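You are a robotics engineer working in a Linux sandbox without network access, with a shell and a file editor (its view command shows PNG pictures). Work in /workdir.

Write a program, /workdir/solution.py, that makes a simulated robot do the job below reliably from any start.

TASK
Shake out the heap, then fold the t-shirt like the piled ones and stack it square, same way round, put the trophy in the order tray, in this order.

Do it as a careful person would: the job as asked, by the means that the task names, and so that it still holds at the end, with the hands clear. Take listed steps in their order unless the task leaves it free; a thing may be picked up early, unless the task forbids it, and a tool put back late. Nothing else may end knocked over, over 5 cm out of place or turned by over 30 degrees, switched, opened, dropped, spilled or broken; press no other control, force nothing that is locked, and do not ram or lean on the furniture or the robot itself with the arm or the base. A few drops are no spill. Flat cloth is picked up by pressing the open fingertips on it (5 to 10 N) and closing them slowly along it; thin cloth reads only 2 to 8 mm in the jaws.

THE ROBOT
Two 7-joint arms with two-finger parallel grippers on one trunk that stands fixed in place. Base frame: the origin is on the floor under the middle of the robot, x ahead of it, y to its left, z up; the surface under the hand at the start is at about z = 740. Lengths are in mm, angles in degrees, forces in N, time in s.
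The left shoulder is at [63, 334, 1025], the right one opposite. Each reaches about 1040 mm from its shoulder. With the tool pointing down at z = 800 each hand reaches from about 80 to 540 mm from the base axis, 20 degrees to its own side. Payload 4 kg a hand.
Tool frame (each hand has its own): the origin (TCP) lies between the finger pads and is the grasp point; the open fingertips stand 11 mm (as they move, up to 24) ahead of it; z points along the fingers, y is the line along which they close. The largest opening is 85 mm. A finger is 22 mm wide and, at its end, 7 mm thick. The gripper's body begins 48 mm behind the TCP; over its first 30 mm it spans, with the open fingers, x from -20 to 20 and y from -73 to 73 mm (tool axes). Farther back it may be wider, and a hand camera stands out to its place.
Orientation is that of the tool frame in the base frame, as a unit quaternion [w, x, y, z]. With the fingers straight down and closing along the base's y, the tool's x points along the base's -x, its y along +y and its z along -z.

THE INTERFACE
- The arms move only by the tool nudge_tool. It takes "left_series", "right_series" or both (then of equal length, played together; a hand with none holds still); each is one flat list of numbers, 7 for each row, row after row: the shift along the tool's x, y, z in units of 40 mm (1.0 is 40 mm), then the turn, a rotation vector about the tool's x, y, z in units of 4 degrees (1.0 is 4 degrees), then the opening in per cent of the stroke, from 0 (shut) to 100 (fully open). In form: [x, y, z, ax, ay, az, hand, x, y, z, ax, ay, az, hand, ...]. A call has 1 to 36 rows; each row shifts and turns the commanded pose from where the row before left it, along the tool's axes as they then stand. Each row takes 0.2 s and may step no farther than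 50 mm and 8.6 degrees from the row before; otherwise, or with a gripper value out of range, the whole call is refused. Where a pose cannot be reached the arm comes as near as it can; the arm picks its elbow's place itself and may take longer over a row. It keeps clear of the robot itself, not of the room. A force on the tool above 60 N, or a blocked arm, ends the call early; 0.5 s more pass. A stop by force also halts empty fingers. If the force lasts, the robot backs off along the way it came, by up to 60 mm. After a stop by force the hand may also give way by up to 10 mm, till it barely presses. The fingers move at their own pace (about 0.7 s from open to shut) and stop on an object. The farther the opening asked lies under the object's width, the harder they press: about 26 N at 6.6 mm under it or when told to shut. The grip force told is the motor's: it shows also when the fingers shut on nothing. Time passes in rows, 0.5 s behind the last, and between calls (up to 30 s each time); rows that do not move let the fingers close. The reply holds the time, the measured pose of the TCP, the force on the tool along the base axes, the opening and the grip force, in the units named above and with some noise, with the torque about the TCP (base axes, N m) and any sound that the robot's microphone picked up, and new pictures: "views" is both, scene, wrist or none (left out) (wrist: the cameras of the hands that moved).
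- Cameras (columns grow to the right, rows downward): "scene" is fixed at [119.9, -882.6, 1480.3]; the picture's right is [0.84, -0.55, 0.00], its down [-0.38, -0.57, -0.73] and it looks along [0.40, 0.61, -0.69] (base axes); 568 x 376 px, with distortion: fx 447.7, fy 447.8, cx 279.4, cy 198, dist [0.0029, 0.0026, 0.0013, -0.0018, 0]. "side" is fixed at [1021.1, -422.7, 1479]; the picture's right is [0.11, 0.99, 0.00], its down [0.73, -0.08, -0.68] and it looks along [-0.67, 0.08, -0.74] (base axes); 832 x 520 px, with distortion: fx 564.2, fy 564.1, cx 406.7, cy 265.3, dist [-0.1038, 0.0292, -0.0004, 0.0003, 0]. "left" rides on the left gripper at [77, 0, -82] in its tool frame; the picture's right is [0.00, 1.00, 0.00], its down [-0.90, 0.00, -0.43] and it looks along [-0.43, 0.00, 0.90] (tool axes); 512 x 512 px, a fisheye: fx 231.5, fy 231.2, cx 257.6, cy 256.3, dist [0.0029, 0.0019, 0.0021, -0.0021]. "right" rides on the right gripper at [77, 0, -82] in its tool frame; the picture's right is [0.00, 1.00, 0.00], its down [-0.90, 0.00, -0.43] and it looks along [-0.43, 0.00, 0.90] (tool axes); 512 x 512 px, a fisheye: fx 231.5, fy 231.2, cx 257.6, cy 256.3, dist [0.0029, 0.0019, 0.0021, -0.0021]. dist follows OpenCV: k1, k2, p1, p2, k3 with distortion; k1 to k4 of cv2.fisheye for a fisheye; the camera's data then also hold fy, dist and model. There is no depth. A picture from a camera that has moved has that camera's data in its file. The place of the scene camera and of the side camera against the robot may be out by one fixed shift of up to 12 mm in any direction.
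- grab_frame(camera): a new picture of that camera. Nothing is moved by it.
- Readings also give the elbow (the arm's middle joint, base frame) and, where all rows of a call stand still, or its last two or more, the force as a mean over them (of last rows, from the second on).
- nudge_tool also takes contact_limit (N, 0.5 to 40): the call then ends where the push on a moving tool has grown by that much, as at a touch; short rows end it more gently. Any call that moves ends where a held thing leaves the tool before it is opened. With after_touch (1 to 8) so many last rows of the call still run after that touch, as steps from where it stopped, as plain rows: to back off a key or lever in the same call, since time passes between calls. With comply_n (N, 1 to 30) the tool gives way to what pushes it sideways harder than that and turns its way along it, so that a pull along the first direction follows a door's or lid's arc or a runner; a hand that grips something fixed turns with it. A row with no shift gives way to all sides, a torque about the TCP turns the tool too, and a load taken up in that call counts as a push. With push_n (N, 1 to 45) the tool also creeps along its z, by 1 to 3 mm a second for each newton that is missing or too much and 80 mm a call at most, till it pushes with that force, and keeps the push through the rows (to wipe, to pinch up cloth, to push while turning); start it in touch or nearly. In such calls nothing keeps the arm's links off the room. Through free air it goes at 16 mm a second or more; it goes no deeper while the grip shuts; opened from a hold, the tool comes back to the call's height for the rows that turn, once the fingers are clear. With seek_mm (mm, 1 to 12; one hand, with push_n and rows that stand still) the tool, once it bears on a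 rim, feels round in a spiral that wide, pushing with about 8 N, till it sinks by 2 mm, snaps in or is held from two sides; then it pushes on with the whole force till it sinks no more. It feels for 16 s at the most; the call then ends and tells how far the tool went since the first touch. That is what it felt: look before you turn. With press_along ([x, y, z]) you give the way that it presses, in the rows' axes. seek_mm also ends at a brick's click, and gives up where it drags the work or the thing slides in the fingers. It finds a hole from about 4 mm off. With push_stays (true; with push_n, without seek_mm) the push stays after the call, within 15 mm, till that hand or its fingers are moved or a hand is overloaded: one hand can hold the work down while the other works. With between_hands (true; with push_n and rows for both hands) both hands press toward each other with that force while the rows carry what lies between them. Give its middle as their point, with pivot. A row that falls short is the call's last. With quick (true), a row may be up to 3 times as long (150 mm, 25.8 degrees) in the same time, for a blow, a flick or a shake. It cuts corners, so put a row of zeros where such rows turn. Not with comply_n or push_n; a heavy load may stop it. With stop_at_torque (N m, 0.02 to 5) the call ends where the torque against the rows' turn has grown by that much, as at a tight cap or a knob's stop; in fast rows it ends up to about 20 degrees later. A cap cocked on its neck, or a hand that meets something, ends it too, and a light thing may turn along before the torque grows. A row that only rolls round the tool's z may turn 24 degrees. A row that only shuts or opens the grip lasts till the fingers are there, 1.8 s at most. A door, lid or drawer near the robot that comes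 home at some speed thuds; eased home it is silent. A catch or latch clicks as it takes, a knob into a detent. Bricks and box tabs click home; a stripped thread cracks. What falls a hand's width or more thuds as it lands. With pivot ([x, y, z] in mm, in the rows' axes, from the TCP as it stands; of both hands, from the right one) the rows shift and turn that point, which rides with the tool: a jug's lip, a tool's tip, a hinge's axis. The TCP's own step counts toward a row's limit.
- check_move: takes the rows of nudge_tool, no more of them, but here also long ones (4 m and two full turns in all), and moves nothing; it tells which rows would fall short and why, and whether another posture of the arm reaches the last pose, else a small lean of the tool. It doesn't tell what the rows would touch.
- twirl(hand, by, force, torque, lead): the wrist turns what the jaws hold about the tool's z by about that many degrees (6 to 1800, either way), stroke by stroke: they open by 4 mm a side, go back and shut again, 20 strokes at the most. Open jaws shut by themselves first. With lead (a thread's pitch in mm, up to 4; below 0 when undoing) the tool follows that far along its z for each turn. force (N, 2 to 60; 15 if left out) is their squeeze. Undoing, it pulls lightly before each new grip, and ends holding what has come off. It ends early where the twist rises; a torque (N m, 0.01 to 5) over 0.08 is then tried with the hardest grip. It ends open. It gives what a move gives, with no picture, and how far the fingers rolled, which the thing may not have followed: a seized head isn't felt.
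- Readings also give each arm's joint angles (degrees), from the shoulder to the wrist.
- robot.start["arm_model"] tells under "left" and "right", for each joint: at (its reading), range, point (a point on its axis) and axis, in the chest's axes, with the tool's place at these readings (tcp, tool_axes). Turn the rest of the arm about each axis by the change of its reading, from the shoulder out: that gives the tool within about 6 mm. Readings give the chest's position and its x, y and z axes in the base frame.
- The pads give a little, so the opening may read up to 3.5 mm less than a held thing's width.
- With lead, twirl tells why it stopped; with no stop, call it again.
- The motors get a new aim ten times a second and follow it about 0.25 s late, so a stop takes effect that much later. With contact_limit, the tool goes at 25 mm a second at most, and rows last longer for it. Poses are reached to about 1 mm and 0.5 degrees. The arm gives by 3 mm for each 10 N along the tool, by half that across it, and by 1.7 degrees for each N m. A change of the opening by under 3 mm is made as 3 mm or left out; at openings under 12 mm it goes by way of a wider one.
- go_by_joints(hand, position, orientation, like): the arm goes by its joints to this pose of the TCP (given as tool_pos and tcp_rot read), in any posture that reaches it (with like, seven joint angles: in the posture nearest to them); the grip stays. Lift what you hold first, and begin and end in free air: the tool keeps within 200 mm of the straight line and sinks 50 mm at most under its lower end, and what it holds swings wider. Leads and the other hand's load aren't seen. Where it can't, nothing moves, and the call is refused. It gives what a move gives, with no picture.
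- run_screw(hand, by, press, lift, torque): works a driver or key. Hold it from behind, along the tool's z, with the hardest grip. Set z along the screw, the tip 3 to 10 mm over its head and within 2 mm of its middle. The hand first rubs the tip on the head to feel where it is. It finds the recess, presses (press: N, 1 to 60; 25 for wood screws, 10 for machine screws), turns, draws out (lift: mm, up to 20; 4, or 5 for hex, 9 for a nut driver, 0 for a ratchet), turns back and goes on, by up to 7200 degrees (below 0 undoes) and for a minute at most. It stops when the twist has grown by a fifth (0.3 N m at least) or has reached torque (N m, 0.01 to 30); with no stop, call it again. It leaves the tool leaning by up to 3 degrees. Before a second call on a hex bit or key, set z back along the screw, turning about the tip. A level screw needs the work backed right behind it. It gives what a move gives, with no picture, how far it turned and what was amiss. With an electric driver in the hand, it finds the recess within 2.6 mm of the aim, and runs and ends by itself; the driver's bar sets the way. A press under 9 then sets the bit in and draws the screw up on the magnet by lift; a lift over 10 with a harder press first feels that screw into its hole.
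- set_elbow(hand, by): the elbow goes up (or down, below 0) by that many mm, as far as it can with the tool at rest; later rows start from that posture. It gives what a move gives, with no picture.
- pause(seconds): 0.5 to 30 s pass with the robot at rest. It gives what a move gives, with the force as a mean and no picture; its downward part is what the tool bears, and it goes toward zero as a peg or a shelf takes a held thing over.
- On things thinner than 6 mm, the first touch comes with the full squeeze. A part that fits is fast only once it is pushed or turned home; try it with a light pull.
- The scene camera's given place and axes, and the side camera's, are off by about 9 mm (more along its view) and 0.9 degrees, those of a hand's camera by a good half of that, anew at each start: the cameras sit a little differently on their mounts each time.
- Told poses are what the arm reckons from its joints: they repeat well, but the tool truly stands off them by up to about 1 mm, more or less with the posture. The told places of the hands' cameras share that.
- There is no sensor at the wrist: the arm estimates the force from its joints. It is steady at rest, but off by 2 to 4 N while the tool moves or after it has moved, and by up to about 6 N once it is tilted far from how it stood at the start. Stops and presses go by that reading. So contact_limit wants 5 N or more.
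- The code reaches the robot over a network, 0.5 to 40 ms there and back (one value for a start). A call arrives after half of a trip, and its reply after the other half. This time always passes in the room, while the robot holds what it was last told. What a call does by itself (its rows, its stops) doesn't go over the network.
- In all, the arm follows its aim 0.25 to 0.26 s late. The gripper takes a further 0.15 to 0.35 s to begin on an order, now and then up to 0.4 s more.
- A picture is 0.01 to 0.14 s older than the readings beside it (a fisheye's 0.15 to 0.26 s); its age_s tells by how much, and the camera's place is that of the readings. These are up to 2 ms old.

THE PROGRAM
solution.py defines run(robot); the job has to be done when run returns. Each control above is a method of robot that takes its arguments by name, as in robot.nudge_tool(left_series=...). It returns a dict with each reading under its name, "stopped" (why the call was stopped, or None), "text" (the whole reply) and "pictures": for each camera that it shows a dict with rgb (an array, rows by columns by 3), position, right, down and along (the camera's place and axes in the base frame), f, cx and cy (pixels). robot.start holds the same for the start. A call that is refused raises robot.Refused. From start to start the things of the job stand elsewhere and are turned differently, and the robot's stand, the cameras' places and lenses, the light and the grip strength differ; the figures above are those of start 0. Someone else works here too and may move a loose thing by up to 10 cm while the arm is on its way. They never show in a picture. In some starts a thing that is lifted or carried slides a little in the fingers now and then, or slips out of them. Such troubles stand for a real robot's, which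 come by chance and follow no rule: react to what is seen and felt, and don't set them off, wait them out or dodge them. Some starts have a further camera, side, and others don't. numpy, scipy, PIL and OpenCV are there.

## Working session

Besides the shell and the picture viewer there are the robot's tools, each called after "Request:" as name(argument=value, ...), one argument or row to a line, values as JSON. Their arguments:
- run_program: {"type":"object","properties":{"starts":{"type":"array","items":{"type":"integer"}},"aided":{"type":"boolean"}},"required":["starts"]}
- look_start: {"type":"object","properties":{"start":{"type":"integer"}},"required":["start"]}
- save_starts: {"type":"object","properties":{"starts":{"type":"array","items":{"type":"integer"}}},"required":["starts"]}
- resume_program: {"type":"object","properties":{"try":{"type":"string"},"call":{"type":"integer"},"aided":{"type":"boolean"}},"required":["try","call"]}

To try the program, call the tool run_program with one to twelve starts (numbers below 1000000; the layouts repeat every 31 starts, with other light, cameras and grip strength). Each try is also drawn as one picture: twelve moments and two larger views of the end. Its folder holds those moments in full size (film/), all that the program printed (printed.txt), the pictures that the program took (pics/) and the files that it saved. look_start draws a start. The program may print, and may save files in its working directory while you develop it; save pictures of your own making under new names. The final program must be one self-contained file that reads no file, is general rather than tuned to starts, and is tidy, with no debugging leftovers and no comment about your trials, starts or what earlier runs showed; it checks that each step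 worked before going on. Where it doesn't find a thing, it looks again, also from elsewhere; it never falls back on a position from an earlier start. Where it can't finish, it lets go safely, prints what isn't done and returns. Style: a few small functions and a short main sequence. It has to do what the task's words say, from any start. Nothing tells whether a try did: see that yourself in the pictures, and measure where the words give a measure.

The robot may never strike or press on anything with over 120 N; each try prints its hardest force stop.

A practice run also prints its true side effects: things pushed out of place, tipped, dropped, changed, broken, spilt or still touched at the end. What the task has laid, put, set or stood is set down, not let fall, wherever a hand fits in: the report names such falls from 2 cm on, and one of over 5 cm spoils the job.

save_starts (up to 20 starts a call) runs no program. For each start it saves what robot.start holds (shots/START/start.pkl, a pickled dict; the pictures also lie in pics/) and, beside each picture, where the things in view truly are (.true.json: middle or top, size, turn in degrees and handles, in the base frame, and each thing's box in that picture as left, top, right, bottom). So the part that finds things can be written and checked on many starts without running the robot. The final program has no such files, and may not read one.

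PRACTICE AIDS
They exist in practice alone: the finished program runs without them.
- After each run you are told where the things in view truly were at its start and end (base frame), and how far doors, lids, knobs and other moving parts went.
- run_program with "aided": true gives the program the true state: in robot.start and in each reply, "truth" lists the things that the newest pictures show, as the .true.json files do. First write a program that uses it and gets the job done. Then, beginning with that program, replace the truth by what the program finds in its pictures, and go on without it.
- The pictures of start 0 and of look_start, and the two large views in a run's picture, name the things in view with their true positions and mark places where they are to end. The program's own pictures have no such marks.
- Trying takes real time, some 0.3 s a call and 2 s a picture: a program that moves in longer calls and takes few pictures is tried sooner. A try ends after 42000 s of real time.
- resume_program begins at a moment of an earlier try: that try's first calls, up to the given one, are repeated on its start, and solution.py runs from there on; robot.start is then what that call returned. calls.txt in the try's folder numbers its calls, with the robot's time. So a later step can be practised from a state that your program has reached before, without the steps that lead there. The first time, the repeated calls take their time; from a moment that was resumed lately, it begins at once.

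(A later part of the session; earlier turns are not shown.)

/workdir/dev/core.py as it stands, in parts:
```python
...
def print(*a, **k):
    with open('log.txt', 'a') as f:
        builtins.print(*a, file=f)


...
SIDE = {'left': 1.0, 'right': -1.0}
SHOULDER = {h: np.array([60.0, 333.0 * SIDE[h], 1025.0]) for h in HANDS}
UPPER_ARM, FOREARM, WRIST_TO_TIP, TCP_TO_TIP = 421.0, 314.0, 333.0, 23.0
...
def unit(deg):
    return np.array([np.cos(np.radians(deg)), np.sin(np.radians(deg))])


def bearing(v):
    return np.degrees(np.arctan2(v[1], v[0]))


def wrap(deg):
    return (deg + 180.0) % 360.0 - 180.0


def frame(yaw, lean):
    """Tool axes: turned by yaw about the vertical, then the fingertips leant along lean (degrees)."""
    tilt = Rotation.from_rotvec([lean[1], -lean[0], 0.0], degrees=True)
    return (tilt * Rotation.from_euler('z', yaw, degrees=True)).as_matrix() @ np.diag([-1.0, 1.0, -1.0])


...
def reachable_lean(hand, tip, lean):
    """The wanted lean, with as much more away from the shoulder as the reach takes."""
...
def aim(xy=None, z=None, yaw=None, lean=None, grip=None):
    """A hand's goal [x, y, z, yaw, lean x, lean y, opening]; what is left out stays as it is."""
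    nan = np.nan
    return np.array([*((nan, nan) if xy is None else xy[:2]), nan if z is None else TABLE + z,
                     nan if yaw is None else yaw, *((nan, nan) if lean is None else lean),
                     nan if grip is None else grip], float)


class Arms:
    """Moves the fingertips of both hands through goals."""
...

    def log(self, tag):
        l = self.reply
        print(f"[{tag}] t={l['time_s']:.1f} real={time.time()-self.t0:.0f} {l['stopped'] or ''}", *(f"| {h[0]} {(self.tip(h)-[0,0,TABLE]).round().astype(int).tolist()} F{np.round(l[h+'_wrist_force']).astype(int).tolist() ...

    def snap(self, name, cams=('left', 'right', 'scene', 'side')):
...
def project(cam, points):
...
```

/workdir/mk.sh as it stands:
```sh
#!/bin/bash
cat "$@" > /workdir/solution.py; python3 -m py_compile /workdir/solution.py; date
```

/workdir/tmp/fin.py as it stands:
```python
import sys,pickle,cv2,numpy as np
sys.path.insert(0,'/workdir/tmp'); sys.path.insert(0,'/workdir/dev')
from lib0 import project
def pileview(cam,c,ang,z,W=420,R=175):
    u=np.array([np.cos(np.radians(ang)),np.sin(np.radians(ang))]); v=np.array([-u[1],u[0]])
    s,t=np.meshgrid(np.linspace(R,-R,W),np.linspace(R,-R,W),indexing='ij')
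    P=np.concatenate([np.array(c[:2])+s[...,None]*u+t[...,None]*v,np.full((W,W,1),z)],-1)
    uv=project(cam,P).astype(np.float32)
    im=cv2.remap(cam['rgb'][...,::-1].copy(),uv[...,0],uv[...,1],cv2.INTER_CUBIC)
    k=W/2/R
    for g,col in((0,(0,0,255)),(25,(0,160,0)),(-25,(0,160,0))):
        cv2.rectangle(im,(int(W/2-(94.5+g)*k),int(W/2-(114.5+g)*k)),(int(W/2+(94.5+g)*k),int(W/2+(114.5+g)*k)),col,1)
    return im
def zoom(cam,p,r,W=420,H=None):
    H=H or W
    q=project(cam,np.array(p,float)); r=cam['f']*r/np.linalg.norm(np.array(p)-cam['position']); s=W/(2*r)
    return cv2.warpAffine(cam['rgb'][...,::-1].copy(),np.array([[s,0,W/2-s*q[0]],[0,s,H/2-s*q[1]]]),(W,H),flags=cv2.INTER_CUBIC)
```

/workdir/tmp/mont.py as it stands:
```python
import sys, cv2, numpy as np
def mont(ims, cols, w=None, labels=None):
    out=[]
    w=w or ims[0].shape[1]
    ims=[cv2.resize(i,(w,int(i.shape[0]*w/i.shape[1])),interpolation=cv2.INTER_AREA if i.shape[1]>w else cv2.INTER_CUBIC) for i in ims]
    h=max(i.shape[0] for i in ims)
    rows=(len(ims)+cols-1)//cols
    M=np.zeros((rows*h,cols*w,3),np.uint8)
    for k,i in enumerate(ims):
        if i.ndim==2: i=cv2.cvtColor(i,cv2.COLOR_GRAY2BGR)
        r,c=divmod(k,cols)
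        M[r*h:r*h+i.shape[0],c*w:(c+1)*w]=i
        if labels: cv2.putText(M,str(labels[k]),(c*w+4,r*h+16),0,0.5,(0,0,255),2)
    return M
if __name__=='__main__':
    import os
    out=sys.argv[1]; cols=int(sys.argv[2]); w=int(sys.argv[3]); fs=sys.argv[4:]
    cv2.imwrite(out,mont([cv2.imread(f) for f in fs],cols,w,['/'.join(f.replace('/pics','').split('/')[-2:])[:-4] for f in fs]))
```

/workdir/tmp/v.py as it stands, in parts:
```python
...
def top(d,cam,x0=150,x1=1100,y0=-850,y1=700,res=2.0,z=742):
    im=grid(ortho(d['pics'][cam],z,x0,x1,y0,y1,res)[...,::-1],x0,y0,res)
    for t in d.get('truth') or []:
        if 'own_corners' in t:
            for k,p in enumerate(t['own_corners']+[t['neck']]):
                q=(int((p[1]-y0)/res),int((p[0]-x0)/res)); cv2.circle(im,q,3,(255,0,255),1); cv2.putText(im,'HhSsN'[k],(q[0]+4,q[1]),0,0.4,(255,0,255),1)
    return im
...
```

View /workdir/tmp/a.jpg

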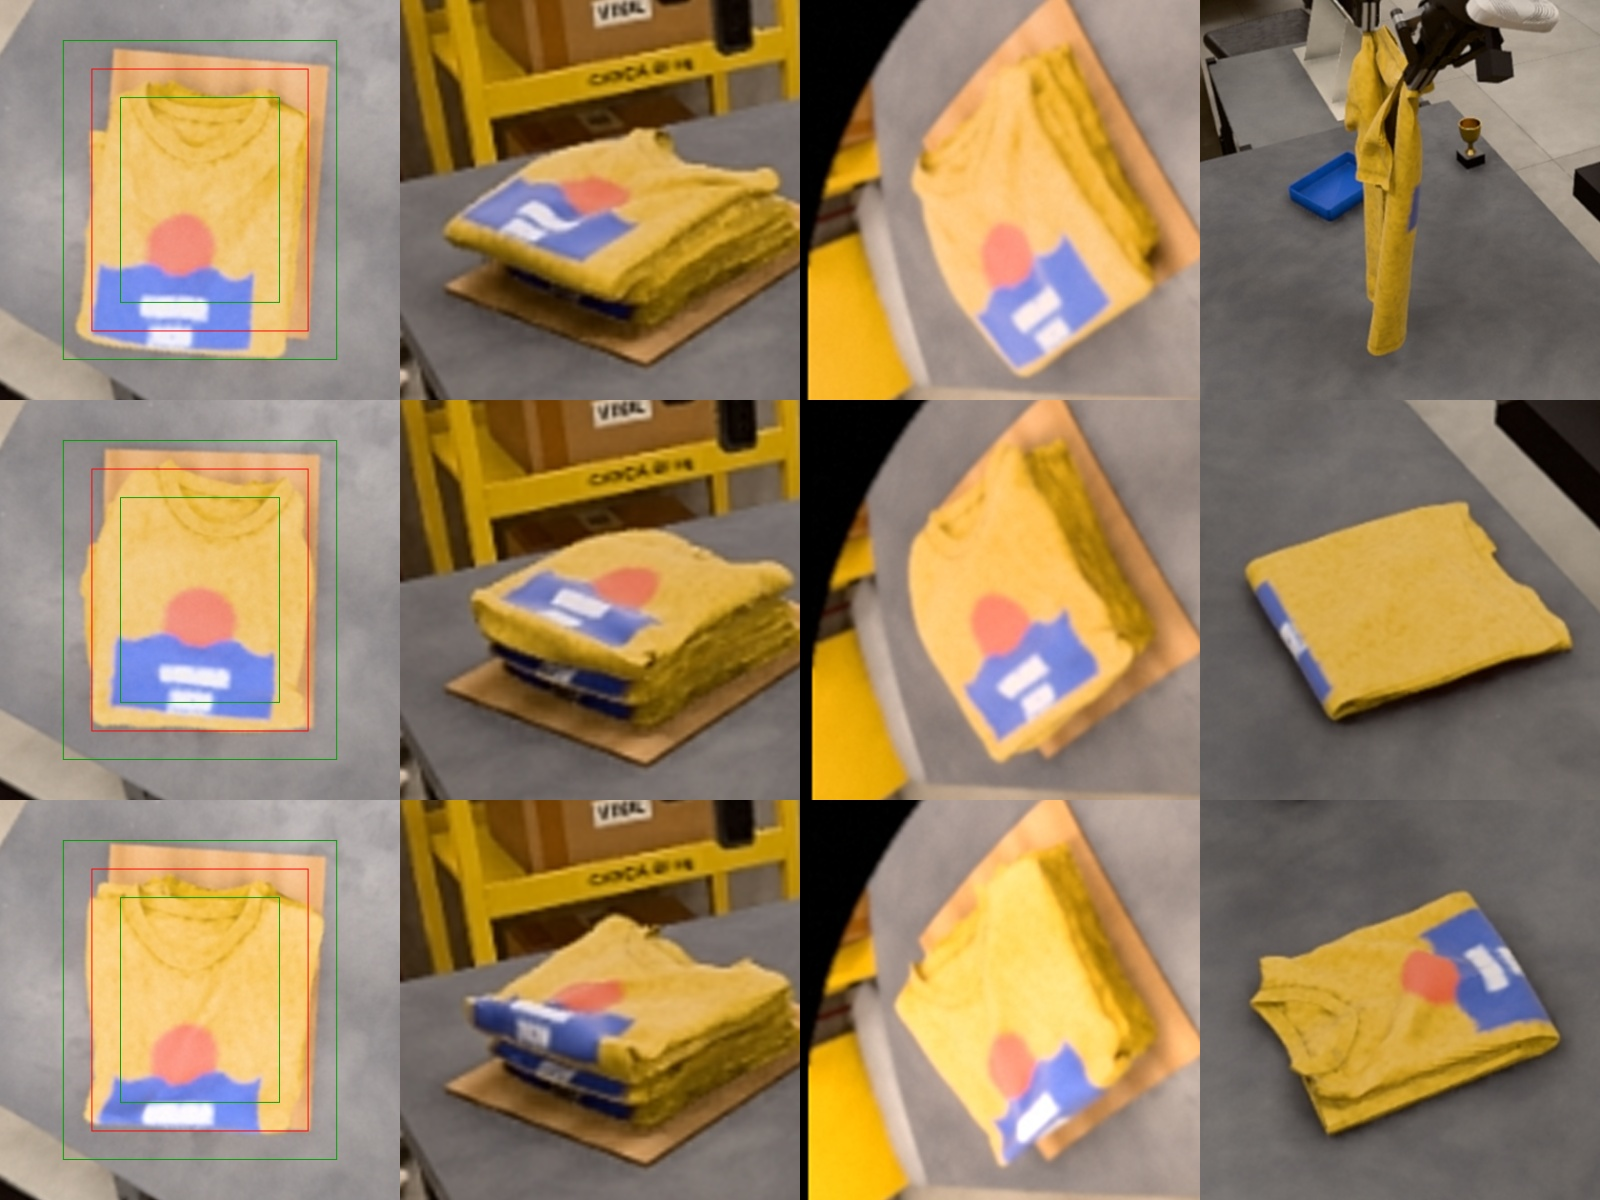

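```bash
cd /workdir; python3 - <<'E'
s=open('dev/core.py').read()
s=s.replace("    def log(self, tag):","""    def jump(self, hand, goal):
        goal = np.where(np.isnan(goal), self.goal[hand], goal)
        axes = frame(goal[3], reachable_lean(hand, goal[:3], goal[4:6]))
        away = bearing(goal[:3] - SHOULDER[hand])
        like = [-SIDE[hand] * away, 30.0, 0.0, 75.0, 0.0, 80.0, -SIDE[hand] * wrap(goal[3] - away - 180.0)]
        x, y, z, w = Rotation.from_matrix(axes).as_quat()
        self.reply = self.robot.go_by_joints(hand=hand, position=[float(v) for v in goal[:3] - TCP_TO_TIP * axes[:, 2]], orientation=[float(v) for v in (w, x, y, z)], like=[float(v) for v in like])
        self.goal[hand] = np.array([*goal[:6], self.goal[hand][6]])
        self.log('jump')

    def log(self, tag):""")
open('dev/core.py','w').write(s)
E
cat > dev/e8.py <<'E'

def over(a, h, p, yaw, z=330, lean=(0, 0)):
    try:
        a.jump(h, aim(np.array(p[:2]) + 77 * unit(yaw), z, yaw, lean))
    except a.robot.Refused as e:
        print('REFUSED', h, p, yaw, e)

def run(robot):
    a = Arms(robot)
    a.log('start')
    over(a, 'right', (560, -430), 180, lean=(10, 0))
    over(a, 'left', (560, 230), 180, lean=(10, 0))
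    a.snap('a', ('left', 'right'))
    T = {}
    for t in a.truth:
        if not (t['name'].startswith('folded') and t['centre'][2] < 765):
            T.setdefault(t['name'].split()[0], t)
    print({k: (t.get('centre') or t.get('top')) for k, t in T.items()})
    for yaw in (270, 90, 180):
        over(a, 'left', T['folded']['centre'], yaw)
        a.snap(f'p{yaw}', ('left',))
    over(a, 'left', T['printed']['centre'], 180)
    a.snap('h', ('left',))
    over(a, 'left', (560, 230), 180)
    for yaw, z in ((270, 250), (90, 250), (180, 130)):
        over(a, 'right', T['trophy']['centre'], yaw, z)
        a.snap(f't{yaw}', ('right',))
    over(a, 'right', T['order'].get('centre') or T['order']['top'], 180, 250)
    a.snap('y', ('right',))
E
./mk.sh dev/core.py dev/act.py dev/e8.py
```

```text
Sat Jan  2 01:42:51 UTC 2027
```

Request:
run_program(
  starts=[1,2,3,4,12,15,18,23,24,28,30,22],
  aided=true,
)

```text
start 1: the program ran to its end; ended at 70 s after 21 calls; force stops 0; side effects: none; picture: runs/015_start1/film.png
truly, at the start (base frame, mm): printed yellow t-shirt middle [679.0, 358.0, 772.0], its own corners (two of the hem, then the upper outer ends) [[689.0, 280.0, 741.0], [675.0, 351.0, 741.0], [773.0, 415.0, 741.0], [606.0, 298.0, 741.0]], the middle of its top edge [695.0, 444.0, 745.0], 20% lying open; trophy middle [411.0, -558.0, 785.0], turned 170.0 degrees; order tray top [572.0, -599.0, 744.0], turned -90.0 degrees; folded yellow t-shirt middle [446.0, 103.0, 777.0], turned -76.0 degrees; folded yellow t-shirt middle [459.0, 105.0, 756.0], turned -78.0 degrees; shirt board middle [453.0, 102.0, 743.0], turned -77.0 degrees; order tray middle [572.0, -599.0, 755.0], turned -90.0 degrees
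truly, at the end (base frame, mm): printed yellow t-shirt middle [679.0, 358.0, 772.0], its own corners (two of the hem, then the upper outer ends) [[689.0, 280.0, 741.0], [675.0, 351.0, 741.0], [773.0, 415.0, 741.0], [606.0, 298.0, 741.0]], the middle of its top edge [695.0, 444.0, 745.0], 20% lying open; trophy middle [411.0, -558.0, 785.0], turned 170.0 degrees; order tray top [572.0, -599.0, 744.0], turned -90.0 degrees; order tray middle [572.0, -599.0, 755.0], turned -90.0 degrees; folded yellow t-shirt middle [446.0, 103.0, 777.0], turned -76.0 degrees; folded yellow t-shirt middle [459.0, 105.0, 756.0], turned -78.0 degrees; shirt board middle [453.0, 102.0, 743.0], turned -77.0 degrees

start 2: the program ran to its end; ended at 71 s after 21 calls; force stops 0; side effects: none; picture: runs/015_start2/film.png
truly, at the start (base frame, mm): printed yellow t-shirt middle [457.0, -99.0, 772.0], its own corners (two of the hem, then the upper outer ends) [[536.0, -95.0, 741.0], [464.0, -104.0, 741.0], [408.0, -1.0, 741.0], [512.0, -176.0, 741.0]], the middle of its top edge [373.0, -77.0, 745.0], 20% lying open; trophy middle [320.0, -508.0, 785.0], turned -67.0 degrees; order tray top [501.0, -419.0, 744.0], turned -96.0 degrees; order tray middle [501.0, -419.0, 755.0], turned -96.0 degrees; folded yellow t-shirt middle [437.0, 174.0, 777.0], turned -86.0 degrees; folded yellow t-shirt middle [450.0, 170.0, 756.0], turned -88.0 degrees; shirt board middle [444.0, 171.0, 743.0], turned -87.0 degrees
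truly, at the end (base frame, mm): printed yellow t-shirt middle [457.0, -99.0, 772.0], its own corners (two of the hem, then the upper outer ends) [[536.0, -95.0, 741.0], [464.0, -104.0, 741.0], [408.0, -1.0, 741.0], [512.0, -176.0, 741.0]], the middle of its top edge [373.0, -77.0, 745.0], 20% lying open; trophy middle [320.0, -508.0, 785.0], turned -67.0 degrees; order tray top [501.0, -419.0, 744.0], turned -96.0 degrees; order tray middle [501.0, -419.0, 755.0], turned -96.0 degrees; folded yellow t-shirt middle [437.0, 174.0, 777.0], turned -86.0 degrees; folded yellow t-shirt middle [450.0, 170.0, 756.0], turned -88.0 degrees; shirt board middle [444.0, 171.0, 743.0], turned -87.0 degrees

start 3: the program ran to its end; ended at 70 s after 21 calls; force stops 0; side effects: none; picture: runs/015_start3/film.png
truly, at the start (base frame, mm): printed yellow t-shirt middle [507.0, -99.0, 772.0], its own corners (two of the hem, then the upper outer ends) [[586.0, -95.0, 741.0], [514.0, -104.0, 741.0], [458.0, -1.0, 741.0], [562.0, -176.0, 741.0]], the middle of its top edge [423.0, -77.0, 745.0], 20% lying open; trophy middle [354.0, -457.0, 785.0], turned -16.0 degrees; order tray top [592.0, -491.0, 744.0], turned -104.0 degrees; folded yellow t-shirt middle [511.0, 204.0, 777.0], turned -81.0 degrees; folded yellow t-shirt middle [525.0, 204.0, 756.0], turned -84.0 degrees; shirt board middle [519.0, 202.0, 743.0], turned -82.0 degrees; order tray middle [592.0, -491.0, 755.0], turned -104.0 degrees
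truly, at the end (base frame, mm): printed yellow t-shirt middle [507.0, -99.0, 772.0], its own corners (two of the hem, then the upper outer ends) [[586.0, -95.0, 741.0], [514.0, -104.0, 741.0], [458.0, -1.0, 741.0], [562.0, -176.0, 741.0]], the middle of its top edge [423.0, -77.0, 745.0], 20% lying open; trophy middle [354.0, -457.0, 785.0], turned -16.0 degrees; order tray top [592.0, -491.0, 744.0], turned -104.0 degrees; order tray middle [592.0, -491.0, 755.0], turned -104.0 degrees; folded yellow t-shirt middle [511.0, 204.0, 777.0], turned -81.0 degrees; folded yellow t-shirt middle [525.0, 204.0, 756.0], turned -84.0 degrees; shirt board middle [519.0, 202.0, 743.0], turned -82.0 degrees

start 4: the program ran to its end; ended at 70 s after 21 calls; force stops 0; side effects: none; picture: runs/015_start4/film.png
truly, at the start (base frame, mm): printed yellow t-shirt middle [513.0, -81.0, 772.0], its own corners (two of the hem, then the upper outer ends) [[434.0, -85.0, 741.0], [506.0, -76.0, 741.0], [562.0, -179.0, 741.0], [458.0, -4.0, 741.0]], the middle of its top edge [597.0, -103.0, 745.0], 21% lying open; trophy middle [334.0, -435.0, 785.0], turned 117.0 degrees; order tray top [561.0, -417.0, 744.0], turned -55.0 degrees; order tray middle [561.0, -417.0, 755.0], turned -55.0 degrees
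truly, at the end (base frame, mm): printed yellow t-shirt middle [513.0, -81.0, 772.0], its own corners (two of the hem, then the upper outer ends) [[434.0, -85.0, 741.0], [506.0, -76.0, 741.0], [562.0, -179.0, 741.0], [458.0, -4.0, 741.0]], the middle of its top edge [597.0, -103.0, 745.0], 21% lying open; trophy middle [334.0, -435.0, 785.0], turned 117.0 degrees; order tray top [561.0, -417.0, 744.0], turned -55.0 degrees; order tray middle [561.0, -417.0, 755.0], turned -55.0 degrees; folded yellow t-shirt middle [530.0, 307.0, 777.0], turned -115.0 degrees; folded yellow t-shirt middle [535.0, 301.0, 756.0], turned -118.0 degrees; shirt board middle [535.0, 301.0, 743.0], turned -117.0 degrees

start 12: the program ran to its end; ended at 69 s after 21 calls; force stops 0; side effects: none; picture: runs/015_start12/film.png
truly, at the start (base frame, mm): printed yellow t-shirt middle [724.0, 499.0, 772.0], its own corners (two of the hem, then the upper outer ends) [[730.0, 420.0, 741.0], [720.0, 492.0, 741.0], [821.0, 551.0, 741.0], [648.0, 442.0, 741.0]], the middle of its top edge [744.0, 583.0, 745.0], 21% lying open; trophy middle [366.0, -395.0, 785.0], turned -36.0 degrees; order tray top [562.0, -366.0, 744.0], turned -87.0 degrees; folded yellow t-shirt middle [494.0, 280.0, 777.0], turned -86.0 degrees; folded yellow t-shirt middle [507.0, 275.0, 756.0], turned -88.0 degrees; shirt board middle [501.0, 277.0, 743.0], turned -87.0 degrees
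truly, at the end (base frame, mm): printed yellow t-shirt middle [724.0, 499.0, 772.0], its own corners (two of the hem, then the upper outer ends) [[730.0, 420.0, 741.0], [720.0, 492.0, 741.0], [821.0, 551.0, 741.0], [648.0, 442.0, 741.0]], the middle of its top edge [744.0, 583.0, 745.0], 21% lying open; trophy middle [366.0, -395.0, 785.0], turned -36.0 degrees; order tray top [562.0, -366.0, 744.0], turned -87.0 degrees; order tray middle [562.0, -366.0, 755.0], turned -87.0 degrees; folded yellow t-shirt middle [494.0, 280.0, 777.0], turned -86.0 degrees; folded yellow t-shirt middle [507.0, 275.0, 756.0], turned -88.0 degrees; shirt board middle [501.0, 277.0, 743.0], turned -87.0 degrees

start 15: the program ran to its end; ended at 69 s after 21 calls; force stops 0; side effects: none; picture: runs/015_start15/film.png
truly, at the start (base frame, mm): printed yellow t-shirt middle [738.0, 430.0, 772.0], its own corners (two of the hem, then the upper outer ends) [[734.0, 351.0, 741.0], [734.0, 424.0, 741.0], [841.0, 469.0, 741.0], [656.0, 383.0, 741.0]], the middle of its top edge [769.0, 511.0, 745.0], 21% lying open; trophy middle [427.0, -486.0, 785.0], turned -155.0 degrees; order tray top [605.0, -408.0, 744.0], turned -79.0 degrees; folded yellow t-shirt middle [519.0, 175.0, 777.0], turned -91.0 degrees; folded yellow t-shirt middle [530.0, 165.0, 756.0], turned -93.0 degrees; shirt board middle [526.0, 172.0, 743.0], turned -92.0 degrees
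truly, at the end (base frame, mm): printed yellow t-shirt middle [738.0, 430.0, 772.0], its own corners (two of the hem, then the upper outer ends) [[734.0, 351.0, 741.0], [734.0, 424.0, 741.0], [841.0, 469.0, 741.0], [656.0, 383.0, 741.0]], the middle of its top edge [769.0, 511.0, 745.0], 21% lying open; trophy middle [427.0, -486.0, 785.0], turned -155.0 degrees; order tray top [605.0, -408.0, 744.0], turned -79.0 degrees; order tray middle [605.0, -408.0, 755.0], turned -79.0 degrees; folded yellow t-shirt middle [519.0, 175.0, 777.0], turned -91.0 degrees; folded yellow t-shirt middle [530.0, 165.0, 756.0], turned -93.0 degrees; shirt board middle [526.0, 172.0, 743.0], turned -92.0 degrees

start 18: the program ran to its end; ended at 69 s after 21 calls; force stops 0; side effects: none; picture: runs/015_start18/film.png
truly, at the start (base frame, mm): printed yellow t-shirt middle [513.0, -31.0, 772.0], its own corners (two of the hem, then the upper outer ends) [[434.0, -35.0, 741.0], [506.0, -26.0, 741.0], [562.0, -129.0, 741.0], [458.0, 46.0, 741.0]], the middle of its top edge [597.0, -53.0, 745.0], 21% lying open; trophy middle [463.0, -437.0, 785.0], turned -3.0 degrees; order tray top [614.0, -374.0, 744.0], turned -89.0 degrees; folded yellow t-shirt middle [475.0, 236.0, 777.0], turned -74.0 degrees; order tray middle [614.0, -374.0, 755.0], turned -89.0 degrees; folded yellow t-shirt middle [488.0, 237.0, 756.0], turned -77.0 degrees; shirt board middle [482.0, 235.0, 743.0], turned -75.0 degrees
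truly, at the end (base frame, mm): printed yellow t-shirt middle [513.0, -31.0, 772.0], its own corners (two of the hem, then the upper outer ends) [[434.0, -35.0, 741.0], [506.0, -26.0, 741.0], [562.0, -129.0, 741.0], [458.0, 46.0, 741.0]], the middle of its top edge [597.0, -53.0, 745.0], 21% lying open; trophy middle [463.0, -437.0, 785.0], turned -3.0 degrees; order tray top [614.0, -374.0, 744.0], turned -89.0 degrees; order tray middle [614.0, -374.0, 755.0], turned -89.0 degrees; folded yellow t-shirt middle [475.0, 236.0, 777.0], turned -74.0 degrees; folded yellow t-shirt middle [488.0, 237.0, 756.0], turned -77.0 degrees; shirt board middle [482.0, 235.0, 743.0], turned -75.0 degrees

start 23: the program ran to its end; ended at 70 s after 21 calls; force stops 0; side effects: none; picture: runs/015_start23/film.png
truly, at the start (base frame, mm): printed yellow t-shirt middle [457.0, -49.0, 772.0], its own corners (two of the hem, then the upper outer ends) [[536.0, -45.0, 741.0], [464.0, -54.0, 741.0], [408.0, 49.0, 741.0], [512.0, -126.0, 741.0]], the middle of its top edge [373.0, -27.0, 745.0], 20% lying open; trophy middle [390.0, -393.0, 785.0], turned -161.0 degrees; order tray top [545.0, -358.0, 744.0], turned -75.0 degrees; order tray middle [545.0, -358.0, 755.0], turned -75.0 degrees; folded yellow t-shirt middle [481.0, 242.0, 777.0], turned -75.0 degrees; folded yellow t-shirt middle [494.0, 243.0, 756.0], turned -77.0 degrees; shirt board middle [488.0, 240.0, 743.0], turned -76.0 degrees
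truly, at the end (base frame, mm): printed yellow t-shirt middle [457.0, -49.0, 772.0], its own corners (two of the hem, then the upper outer ends) [[536.0, -45.0, 741.0], [464.0, -54.0, 741.0], [408.0, 49.0, 741.0], [512.0, -126.0, 741.0]], the middle of its top edge [373.0, -27.0, 745.0], 20% lying open; trophy middle [390.0, -393.0, 785.0], turned -161.0 degrees; order tray top [545.0, -358.0, 744.0], turned -75.0 degrees; order tray middle [545.0, -358.0, 755.0], turned -75.0 degrees; folded yellow t-shirt middle [481.0, 242.0, 777.0], turned -75.0 degrees; folded yellow t-shirt middle [494.0, 243.0, 756.0], turned -77.0 degrees; shirt board middle [488.0, 240.0, 743.0], turned -76.0 degrees

start 24: the program ran to its end; ended at 69 s after 21 calls; force stops 0; side effects: none; picture: runs/015_start24/film.png
truly, at the start (base frame, mm): printed yellow t-shirt middle [507.0, -199.0, 772.0], its own corners (two of the hem, then the upper outer ends) [[586.0, -195.0, 741.0], [514.0, -204.0, 741.0], [458.0, -101.0, 741.0], [562.0, -276.0, 741.0]], the middle of its top edge [423.0, -177.0, 745.0], 20% lying open; trophy middle [424.0, -543.0, 785.0], turned 78.0 degrees; order tray top [601.0, -600.0, 744.0], turned -75.0 degrees; folded yellow t-shirt middle [517.0, 201.0, 777.0], turned -78.0 degrees; folded yellow t-shirt middle [531.0, 202.0, 756.0], turned -80.0 degrees; shirt board middle [525.0, 199.0, 743.0], turned -79.0 degrees
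truly, at the end (base frame, mm): printed yellow t-shirt middle [507.0, -199.0, 772.0], its own corners (two of the hem, then the upper outer ends) [[586.0, -195.0, 741.0], [514.0, -204.0, 741.0], [458.0, -101.0, 741.0], [562.0, -276.0, 741.0]], the middle of its top edge [423.0, -177.0, 745.0], 20% lying open; trophy middle [424.0, -543.0, 785.0], turned 78.0 degrees; order tray top [601.0, -600.0, 744.0], turned -75.0 degrees; order tray middle [601.0, -600.0, 755.0], turned -75.0 degrees; folded yellow t-shirt middle [517.0, 201.0, 777.0], turned -78.0 degrees; folded yellow t-shirt middle [531.0, 202.0, 756.0], turned -80.0 degrees; shirt board middle [525.0, 199.0, 743.0], turned -79.0 degrees

start 28: the program ran to its end; ended at 71 s after 21 calls; force stops 0; side effects: none; picture: runs/015_start28/film.png
truly, at the start (base frame, mm): printed yellow t-shirt middle [513.0, -81.0, 772.0], its own corners (two of the hem, then the upper outer ends) [[434.0, -85.0, 741.0], [506.0, -76.0, 741.0], [562.0, -179.0, 741.0], [458.0, -4.0, 741.0]], the middle of its top edge [597.0, -103.0, 745.0], 21% lying open; trophy middle [454.0, -440.0, 785.0], turned -33.0 degrees; order tray top [630.0, -412.0, 744.0], turned -124.0 degrees; folded yellow t-shirt middle [433.0, 203.0, 777.0], turned -87.0 degrees; folded yellow t-shirt middle [445.0, 197.0, 756.0], turned -90.0 degrees; shirt board middle [440.0, 200.0, 743.0], turned -89.0 degrees; order tray middle [630.0, -412.0, 755.0], turned -124.0 degrees
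truly, at the end (base frame, mm): printed yellow t-shirt middle [513.0, -81.0, 772.0], its own corners (two of the hem, then the upper outer ends) [[434.0, -85.0, 741.0], [506.0, -76.0, 741.0], [562.0, -179.0, 741.0], [458.0, -4.0, 741.0]], the middle of its top edge [597.0, -103.0, 745.0], 21% lying open; trophy middle [454.0, -440.0, 785.0], turned -33.0 degrees; order tray top [630.0, -412.0, 744.0], turned -124.0 degrees; order tray middle [630.0, -412.0, 755.0], turned -124.0 degrees; folded yellow t-shirt middle [433.0, 203.0, 777.0], turned -87.0 degrees; folded yellow t-shirt middle [445.0, 197.0, 756.0], turned -90.0 degrees; shirt board middle [440.0, 200.0, 743.0], turned -89.0 degrees

start 30: the program ran to its end; ended at 71 s after 21 calls; force stops 0; side effects: none; picture: runs/015_start30/film.png
truly, at the start (base frame, mm): printed yellow t-shirt middle [568.0, 416.0, 772.0], its own corners (two of the hem, then the upper outer ends) [[573.0, 337.0, 741.0], [564.0, 409.0, 741.0], [666.0, 467.0, 741.0], [492.0, 360.0, 741.0]], the middle of its top edge [589.0, 500.0, 745.0], 21% lying open; trophy middle [307.0, -450.0, 785.0], turned -153.0 degrees; order tray top [566.0, -497.0, 744.0], turned -116.0 degrees; folded yellow t-shirt middle [403.0, 168.0, 777.0], turned -95.0 degrees; folded yellow t-shirt middle [412.0, 154.0, 756.0], turned -98.0 degrees; shirt board middle [409.0, 164.0, 743.0], turned -97.0 degrees; order tray middle [566.0, -497.0, 755.0], turned -116.0 degrees
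truly, at the end (base frame, mm): printed yellow t-shirt middle [568.0, 416.0, 772.0], its own corners (two of the hem, then the upper outer ends) [[573.0, 337.0, 741.0], [564.0, 409.0, 741.0], [666.0, 467.0, 741.0], [492.0, 360.0, 741.0]], the middle of its top edge [589.0, 500.0, 745.0], 21% lying open; trophy middle [307.0, -450.0, 785.0], turned -153.0 degrees; order tray top [566.0, -497.0, 744.0], turned -116.0 degrees; order tray middle [566.0, -497.0, 755.0], turned -116.0 degrees; folded yellow t-shirt middle [403.0, 168.0, 777.0], turned -95.0 degrees; folded yellow t-shirt middle [412.0, 154.0, 756.0], turned -98.0 degrees; shirt board middle [409.0, 164.0, 743.0], turned -97.0 degrees

start 22: the program ran to its end; ended at 70 s after 21 calls; force stops 0; side effects: none; picture: runs/015_start22/film.png
truly, at the start (base frame, mm): printed yellow t-shirt middle [557.0, -149.0, 772.0], its own corners (two of the hem, then the upper outer ends) [[636.0, -145.0, 741.0], [564.0, -154.0, 741.0], [508.0, -51.0, 741.0], [612.0, -226.0, 741.0]], the middle of its top edge [473.0, -127.0, 745.0], 20% lying open; trophy middle [391.0, -445.0, 785.0], turned -140.0 degrees; order tray top [566.0, -454.0, 744.0], turned 153.0 degrees; order tray middle [566.0, -454.0, 755.0], turned 153.0 degrees; folded yellow t-shirt middle [507.0, 269.0, 777.0], turned -72.0 degrees; folded yellow t-shirt middle [520.0, 269.0, 756.0], turned -75.0 degrees; shirt board middle [515.0, 268.0, 743.0], turned -74.0 degrees
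truly, at the end (base frame, mm): printed yellow t-shirt middle [557.0, -149.0, 772.0], its own corners (two of the hem, then the upper outer ends) [[636.0, -145.0, 741.0], [564.0, -154.0, 741.0], [508.0, -51.0, 741.0], [612.0, -226.0, 741.0]], the middle of its top edge [473.0, -127.0, 745.0], 20% lying open; trophy middle [391.0, -445.0, 785.0], turned -140.0 degrees; order tray top [566.0, -454.0, 744.0], turned 153.0 degrees; order tray middle [566.0, -454.0, 755.0], turned 153.0 degrees; folded yellow t-shirt middle [507.0, 269.0, 777.0], turned -72.0 degrees; folded yellow t-shirt middle [520.0, 269.0, 756.0], turned -75.0 degrees; shirt board middle [515.0, 268.0, 743.0], turned -74.0 degrees
```

```bash
cd /workdir; cut -c1-220 runs/015_start1/log.txt | grep -v snap | head -8; grep -h REFUSED runs/015*/log.txt; python3 - <<'E'
import sys; sys.path.insert(0,'/workdir/tmp')
from fin import *; from mont import mont
ims=[]
for s in (1,2,12,23):
    L=lambda n,c: pickle.load(open(f'/workdir/runs/015_start{s}/{n}.pkl','rb'))['pics'][c]['rgb'][...,::-1].copy()
    ims+=[L('a','left'),L('a','right'),L('h','left'),L('p90','left'),L('t180','right')]
cv2.imwrite('/workdir/tmp/a.jpg',mont(ims,5,360))
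E
```

```text
[start] t=0.0 real=0  | l [444,118,283] F[0,0,0] w85.2 g0 J[7,21,-31,84,11,78,141] | r [481,-316,257] F[0,0,0] w85.2 g0 J[-39,30,-65,90,28,78,152]
[jump] t=7.7 real=8  | l [444,118,283] F[0,0,-1] w85.2 g0 J[7,21,-31,84,11,78,141] | r [483,-430,330] F[1,0,1] w85.2 g0 J[-31,10,-19,88,1,72,12]
[jump] t=16.4 real=18  | l [483,230,330] F[1,1,-2] w85.2 g0 J[5,10,-12,88,5,73,-19] | r [483,-430,330] F[0,0,2] w85.2 g0 J[-31,10,-19,88,1,72,12]
{'printed': [679.0, 358.0, 772.0], 'trophy': [411.0, -558.0, 785.0], 'order': [572.0, -599.0, 744.0], 'folded': [446.0, 103.0, 777.0], 'shirt': [453.0, 102.0, 743.0]}
[jump] t=22.5 real=27  | l [446,26,330] F[1,0,-1] w85.2 g0 J[40,25,3,66,-1,89,-127] | r [483,-430,330] F[1,1,1] w85.2 g0 J[-31,10,-19,88,1,72,12]
[jump] t=32.9 real=38  | l [446,180,330] F[0,0,-1] w85.2 g0 J[11,14,-14,82,3,84,65] | r [483,-430,330] F[1,2,1] w85.2 g0 J[-31,10,-19,88,1,72,12]
[jump] t=39.0 real=46  | l [369,103,330] F[0,0,-1] w85.2 g0 J[22,10,-17,87,3,83,-39] | r [483,-430,330] F[1,1,2] w85.2 g0 J[-31,10,-19,88,1,72,12]
[jump] t=42.1 real=51  | l [602,358,330] F[1,0,-1] w85.2 g0 J[4,33,16,53,-8,95,8] | r [483,-430,330] F[0,1,1] w85.2 g0 J[-31,10,-19,88,1,72,12]
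```

View /workdir/tmp/a.jpg

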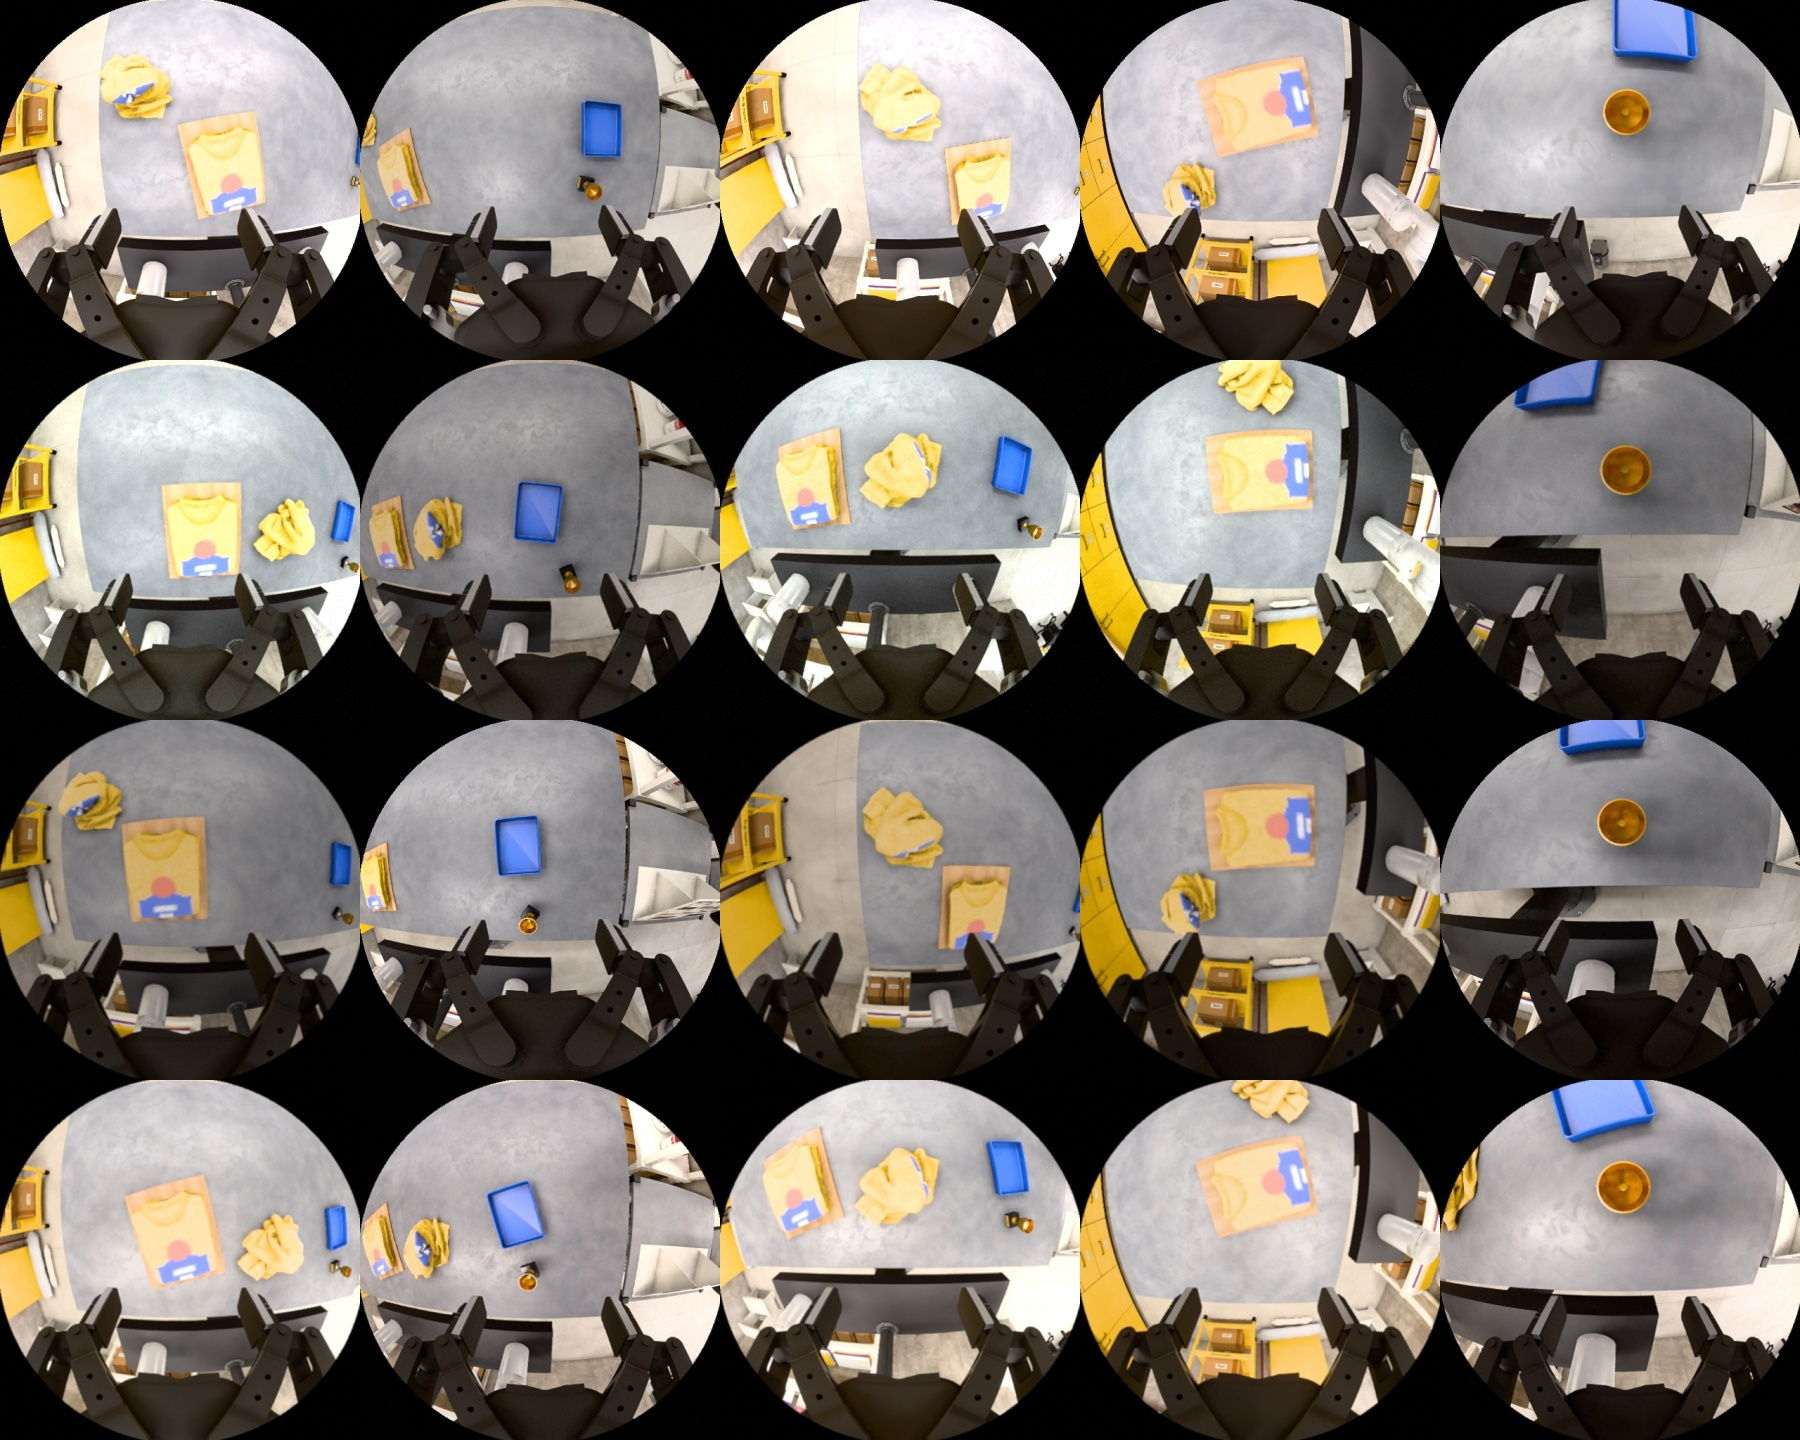

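```bash
cd /workdir; cat > tmp/col.py <<'E'
import sys; sys.path.insert(0,'/workdir/tmp')
from fin import *; from lay import things
np.set_printoptions(precision=2,suppress=True)
for s in (1,2,3,4,12,15,18,22,23,24,28,30):
    d=pickle.load(open(f'/workdir/runs/015_start{s}/p180.pkl','rb')); cam=d['pics']['left']
    t=max((t for t in d['truth'] if t['name'].startswith('folded')),key=lambda t:t['centre'][2])
    im=cv2.GaussianBlur(cam['rgb'],(0,0),1.5).astype(float)
    u=np.array([np.cos(np.radians(t['yaw']+90)),np.sin(np.radians(t['yaw']+90))]); v=np.array([-u[1],u[0]])
    def at(a,b,z):
        q=project(cam,np.array([*(np.array(t['centre'][:2])+a*u+b*v),z])).round().astype(int); return im[q[1],q[0]]
    g=np.median([at(190,b,740) for b in range(-150,150,20)],0)
    def f(c): c=c/g; return np.array([c[0]-c[1],c[1]-c[2]])/c.max()
    dt=pickle.load(open(f'/workdir/runs/015_start{s}/t180.pkl','rb'))['pics']['right']['rgb'].astype(float)
    gt=np.median(dt[100:250,120:200].reshape(-1,3),0); c=np.median(dt[135:175,245:285].reshape(-1,3),0)/gt
    print(s,g.round(),'shirt',at(20,50,788).round(),f(at(20,50,788)),'wood',f(at(140,0,746)),'red',f(at(-25,0,788)),'blue',f(at(-85,52,785)),'gold',np.array([c[0]-c[1],c[1]-c[2]])/c.max())
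E
python3 tmp/col.py; python3 - <<'E'
import sys; sys.path.insert(0,'/workdir/tmp')
from fin import *; from mont import mont
ims=[]
for s in (1,12,23,30):
    d=pickle.load(open(f'/workdir/runs/015_start{s}/p180.pkl','rb'))
    t=max((t for t in d['truth'] if t['name'].startswith('folded')),key=lambda t:t['centre'][2])
    ims.append(pileview(d['pics']['left'],t['centre'],t['yaw']+90,783))
from v import top
for s in (1,4,12,23):
    d=pickle.load(open(f'/workdir/runs/015_start{s}/h.pkl','rb'))
    c=[t for t in d['truth'] if t['name'].startswith('printed')][0]['centre']
    ims.append(top(d,'left',c[0]-170,c[0]+170,c[1]-170,c[1]+170,0.8,748))
cv2.imwrite('/workdir/tmp/a.jpg',mont(ims,4,420))
E
```

```text
1 [242. 236. 241.] shirt [255. 243. 184.] [0.02 0.25] wood [0.07 0.18] red [0.23 0.08] blue [-0.1 -0.3] gold [0.39 0.61]
2 [211. 219. 219.] shirt [250. 224. 152.] [0.14 0.28] wood [0.05 0.05] red [0.34 0.07] blue [-0.08 -0.36] gold [0.39 0.6 ]
3 [205. 204. 202.] shirt [254. 223. 141.] [0.12 0.32] wood [0.12 0.14] red [0.33 0.07] blue [-0.12 -0.38] gold [0.39 0.61]
4 [164. 163. 164.] shirt [242. 198.  87.] [0.18 0.46] wood [0.1  0.13] red [0.42 0.11] blue [-0.13 -0.43] gold [0.41 0.59]
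12 [148. 144. 145.] shirt [201. 168. 100.] [0.14 0.35] wood [0.17 0.22] red [0.38 0.1 ] blue [-0.12 -0.41] gold [0.39 0.61]
15 [164. 173. 184.] shirt [237. 207. 112.] [0.17 0.41] wood [0.02 0.01] red [0.4  0.12] blue [-0.1  -0.38] gold [0.41 0.58]
18 [202. 205. 217.] shirt [251. 224. 163.] [0.12 0.27] wood [0.16 0.19] red [0.32 0.1 ] blue [-0.08 -0.31] gold [0.41 0.58]
22 [242. 240. 249.] shirt [255. 253. 192.] [-0.    0.27] wood [0.07 0.18] red [0.22 0.09] blue [-0.11 -0.28] gold [0.4 0.6]
23 [223. 218. 218.] shirt [255. 231. 177.] [0.07 0.22] wood [0.13 0.16] red [0.25 0.06] blue [-0.1  -0.32] gold [0.37 0.63]
24 [173. 172. 184.] shirt [240. 204. 126.] [0.15 0.36] wood [0.17 0.21] red [0.4  0.13] blue [-0.1  -0.38] gold [0.41 0.59]
28 [198. 203. 210.] shirt [238. 210. 133.] [0.14 0.33] wood [0.11 0.12] red [0.36 0.1 ] blue [-0.1  -0.38] gold [0.38 0.61]
30 [196. 195. 203.] shirt [231. 203. 147.] [0.12 0.27] wood [0.16 0.18] red [0.33 0.1 ] blue [-0.07 -0.3 ] gold [0.4 0.6]
```

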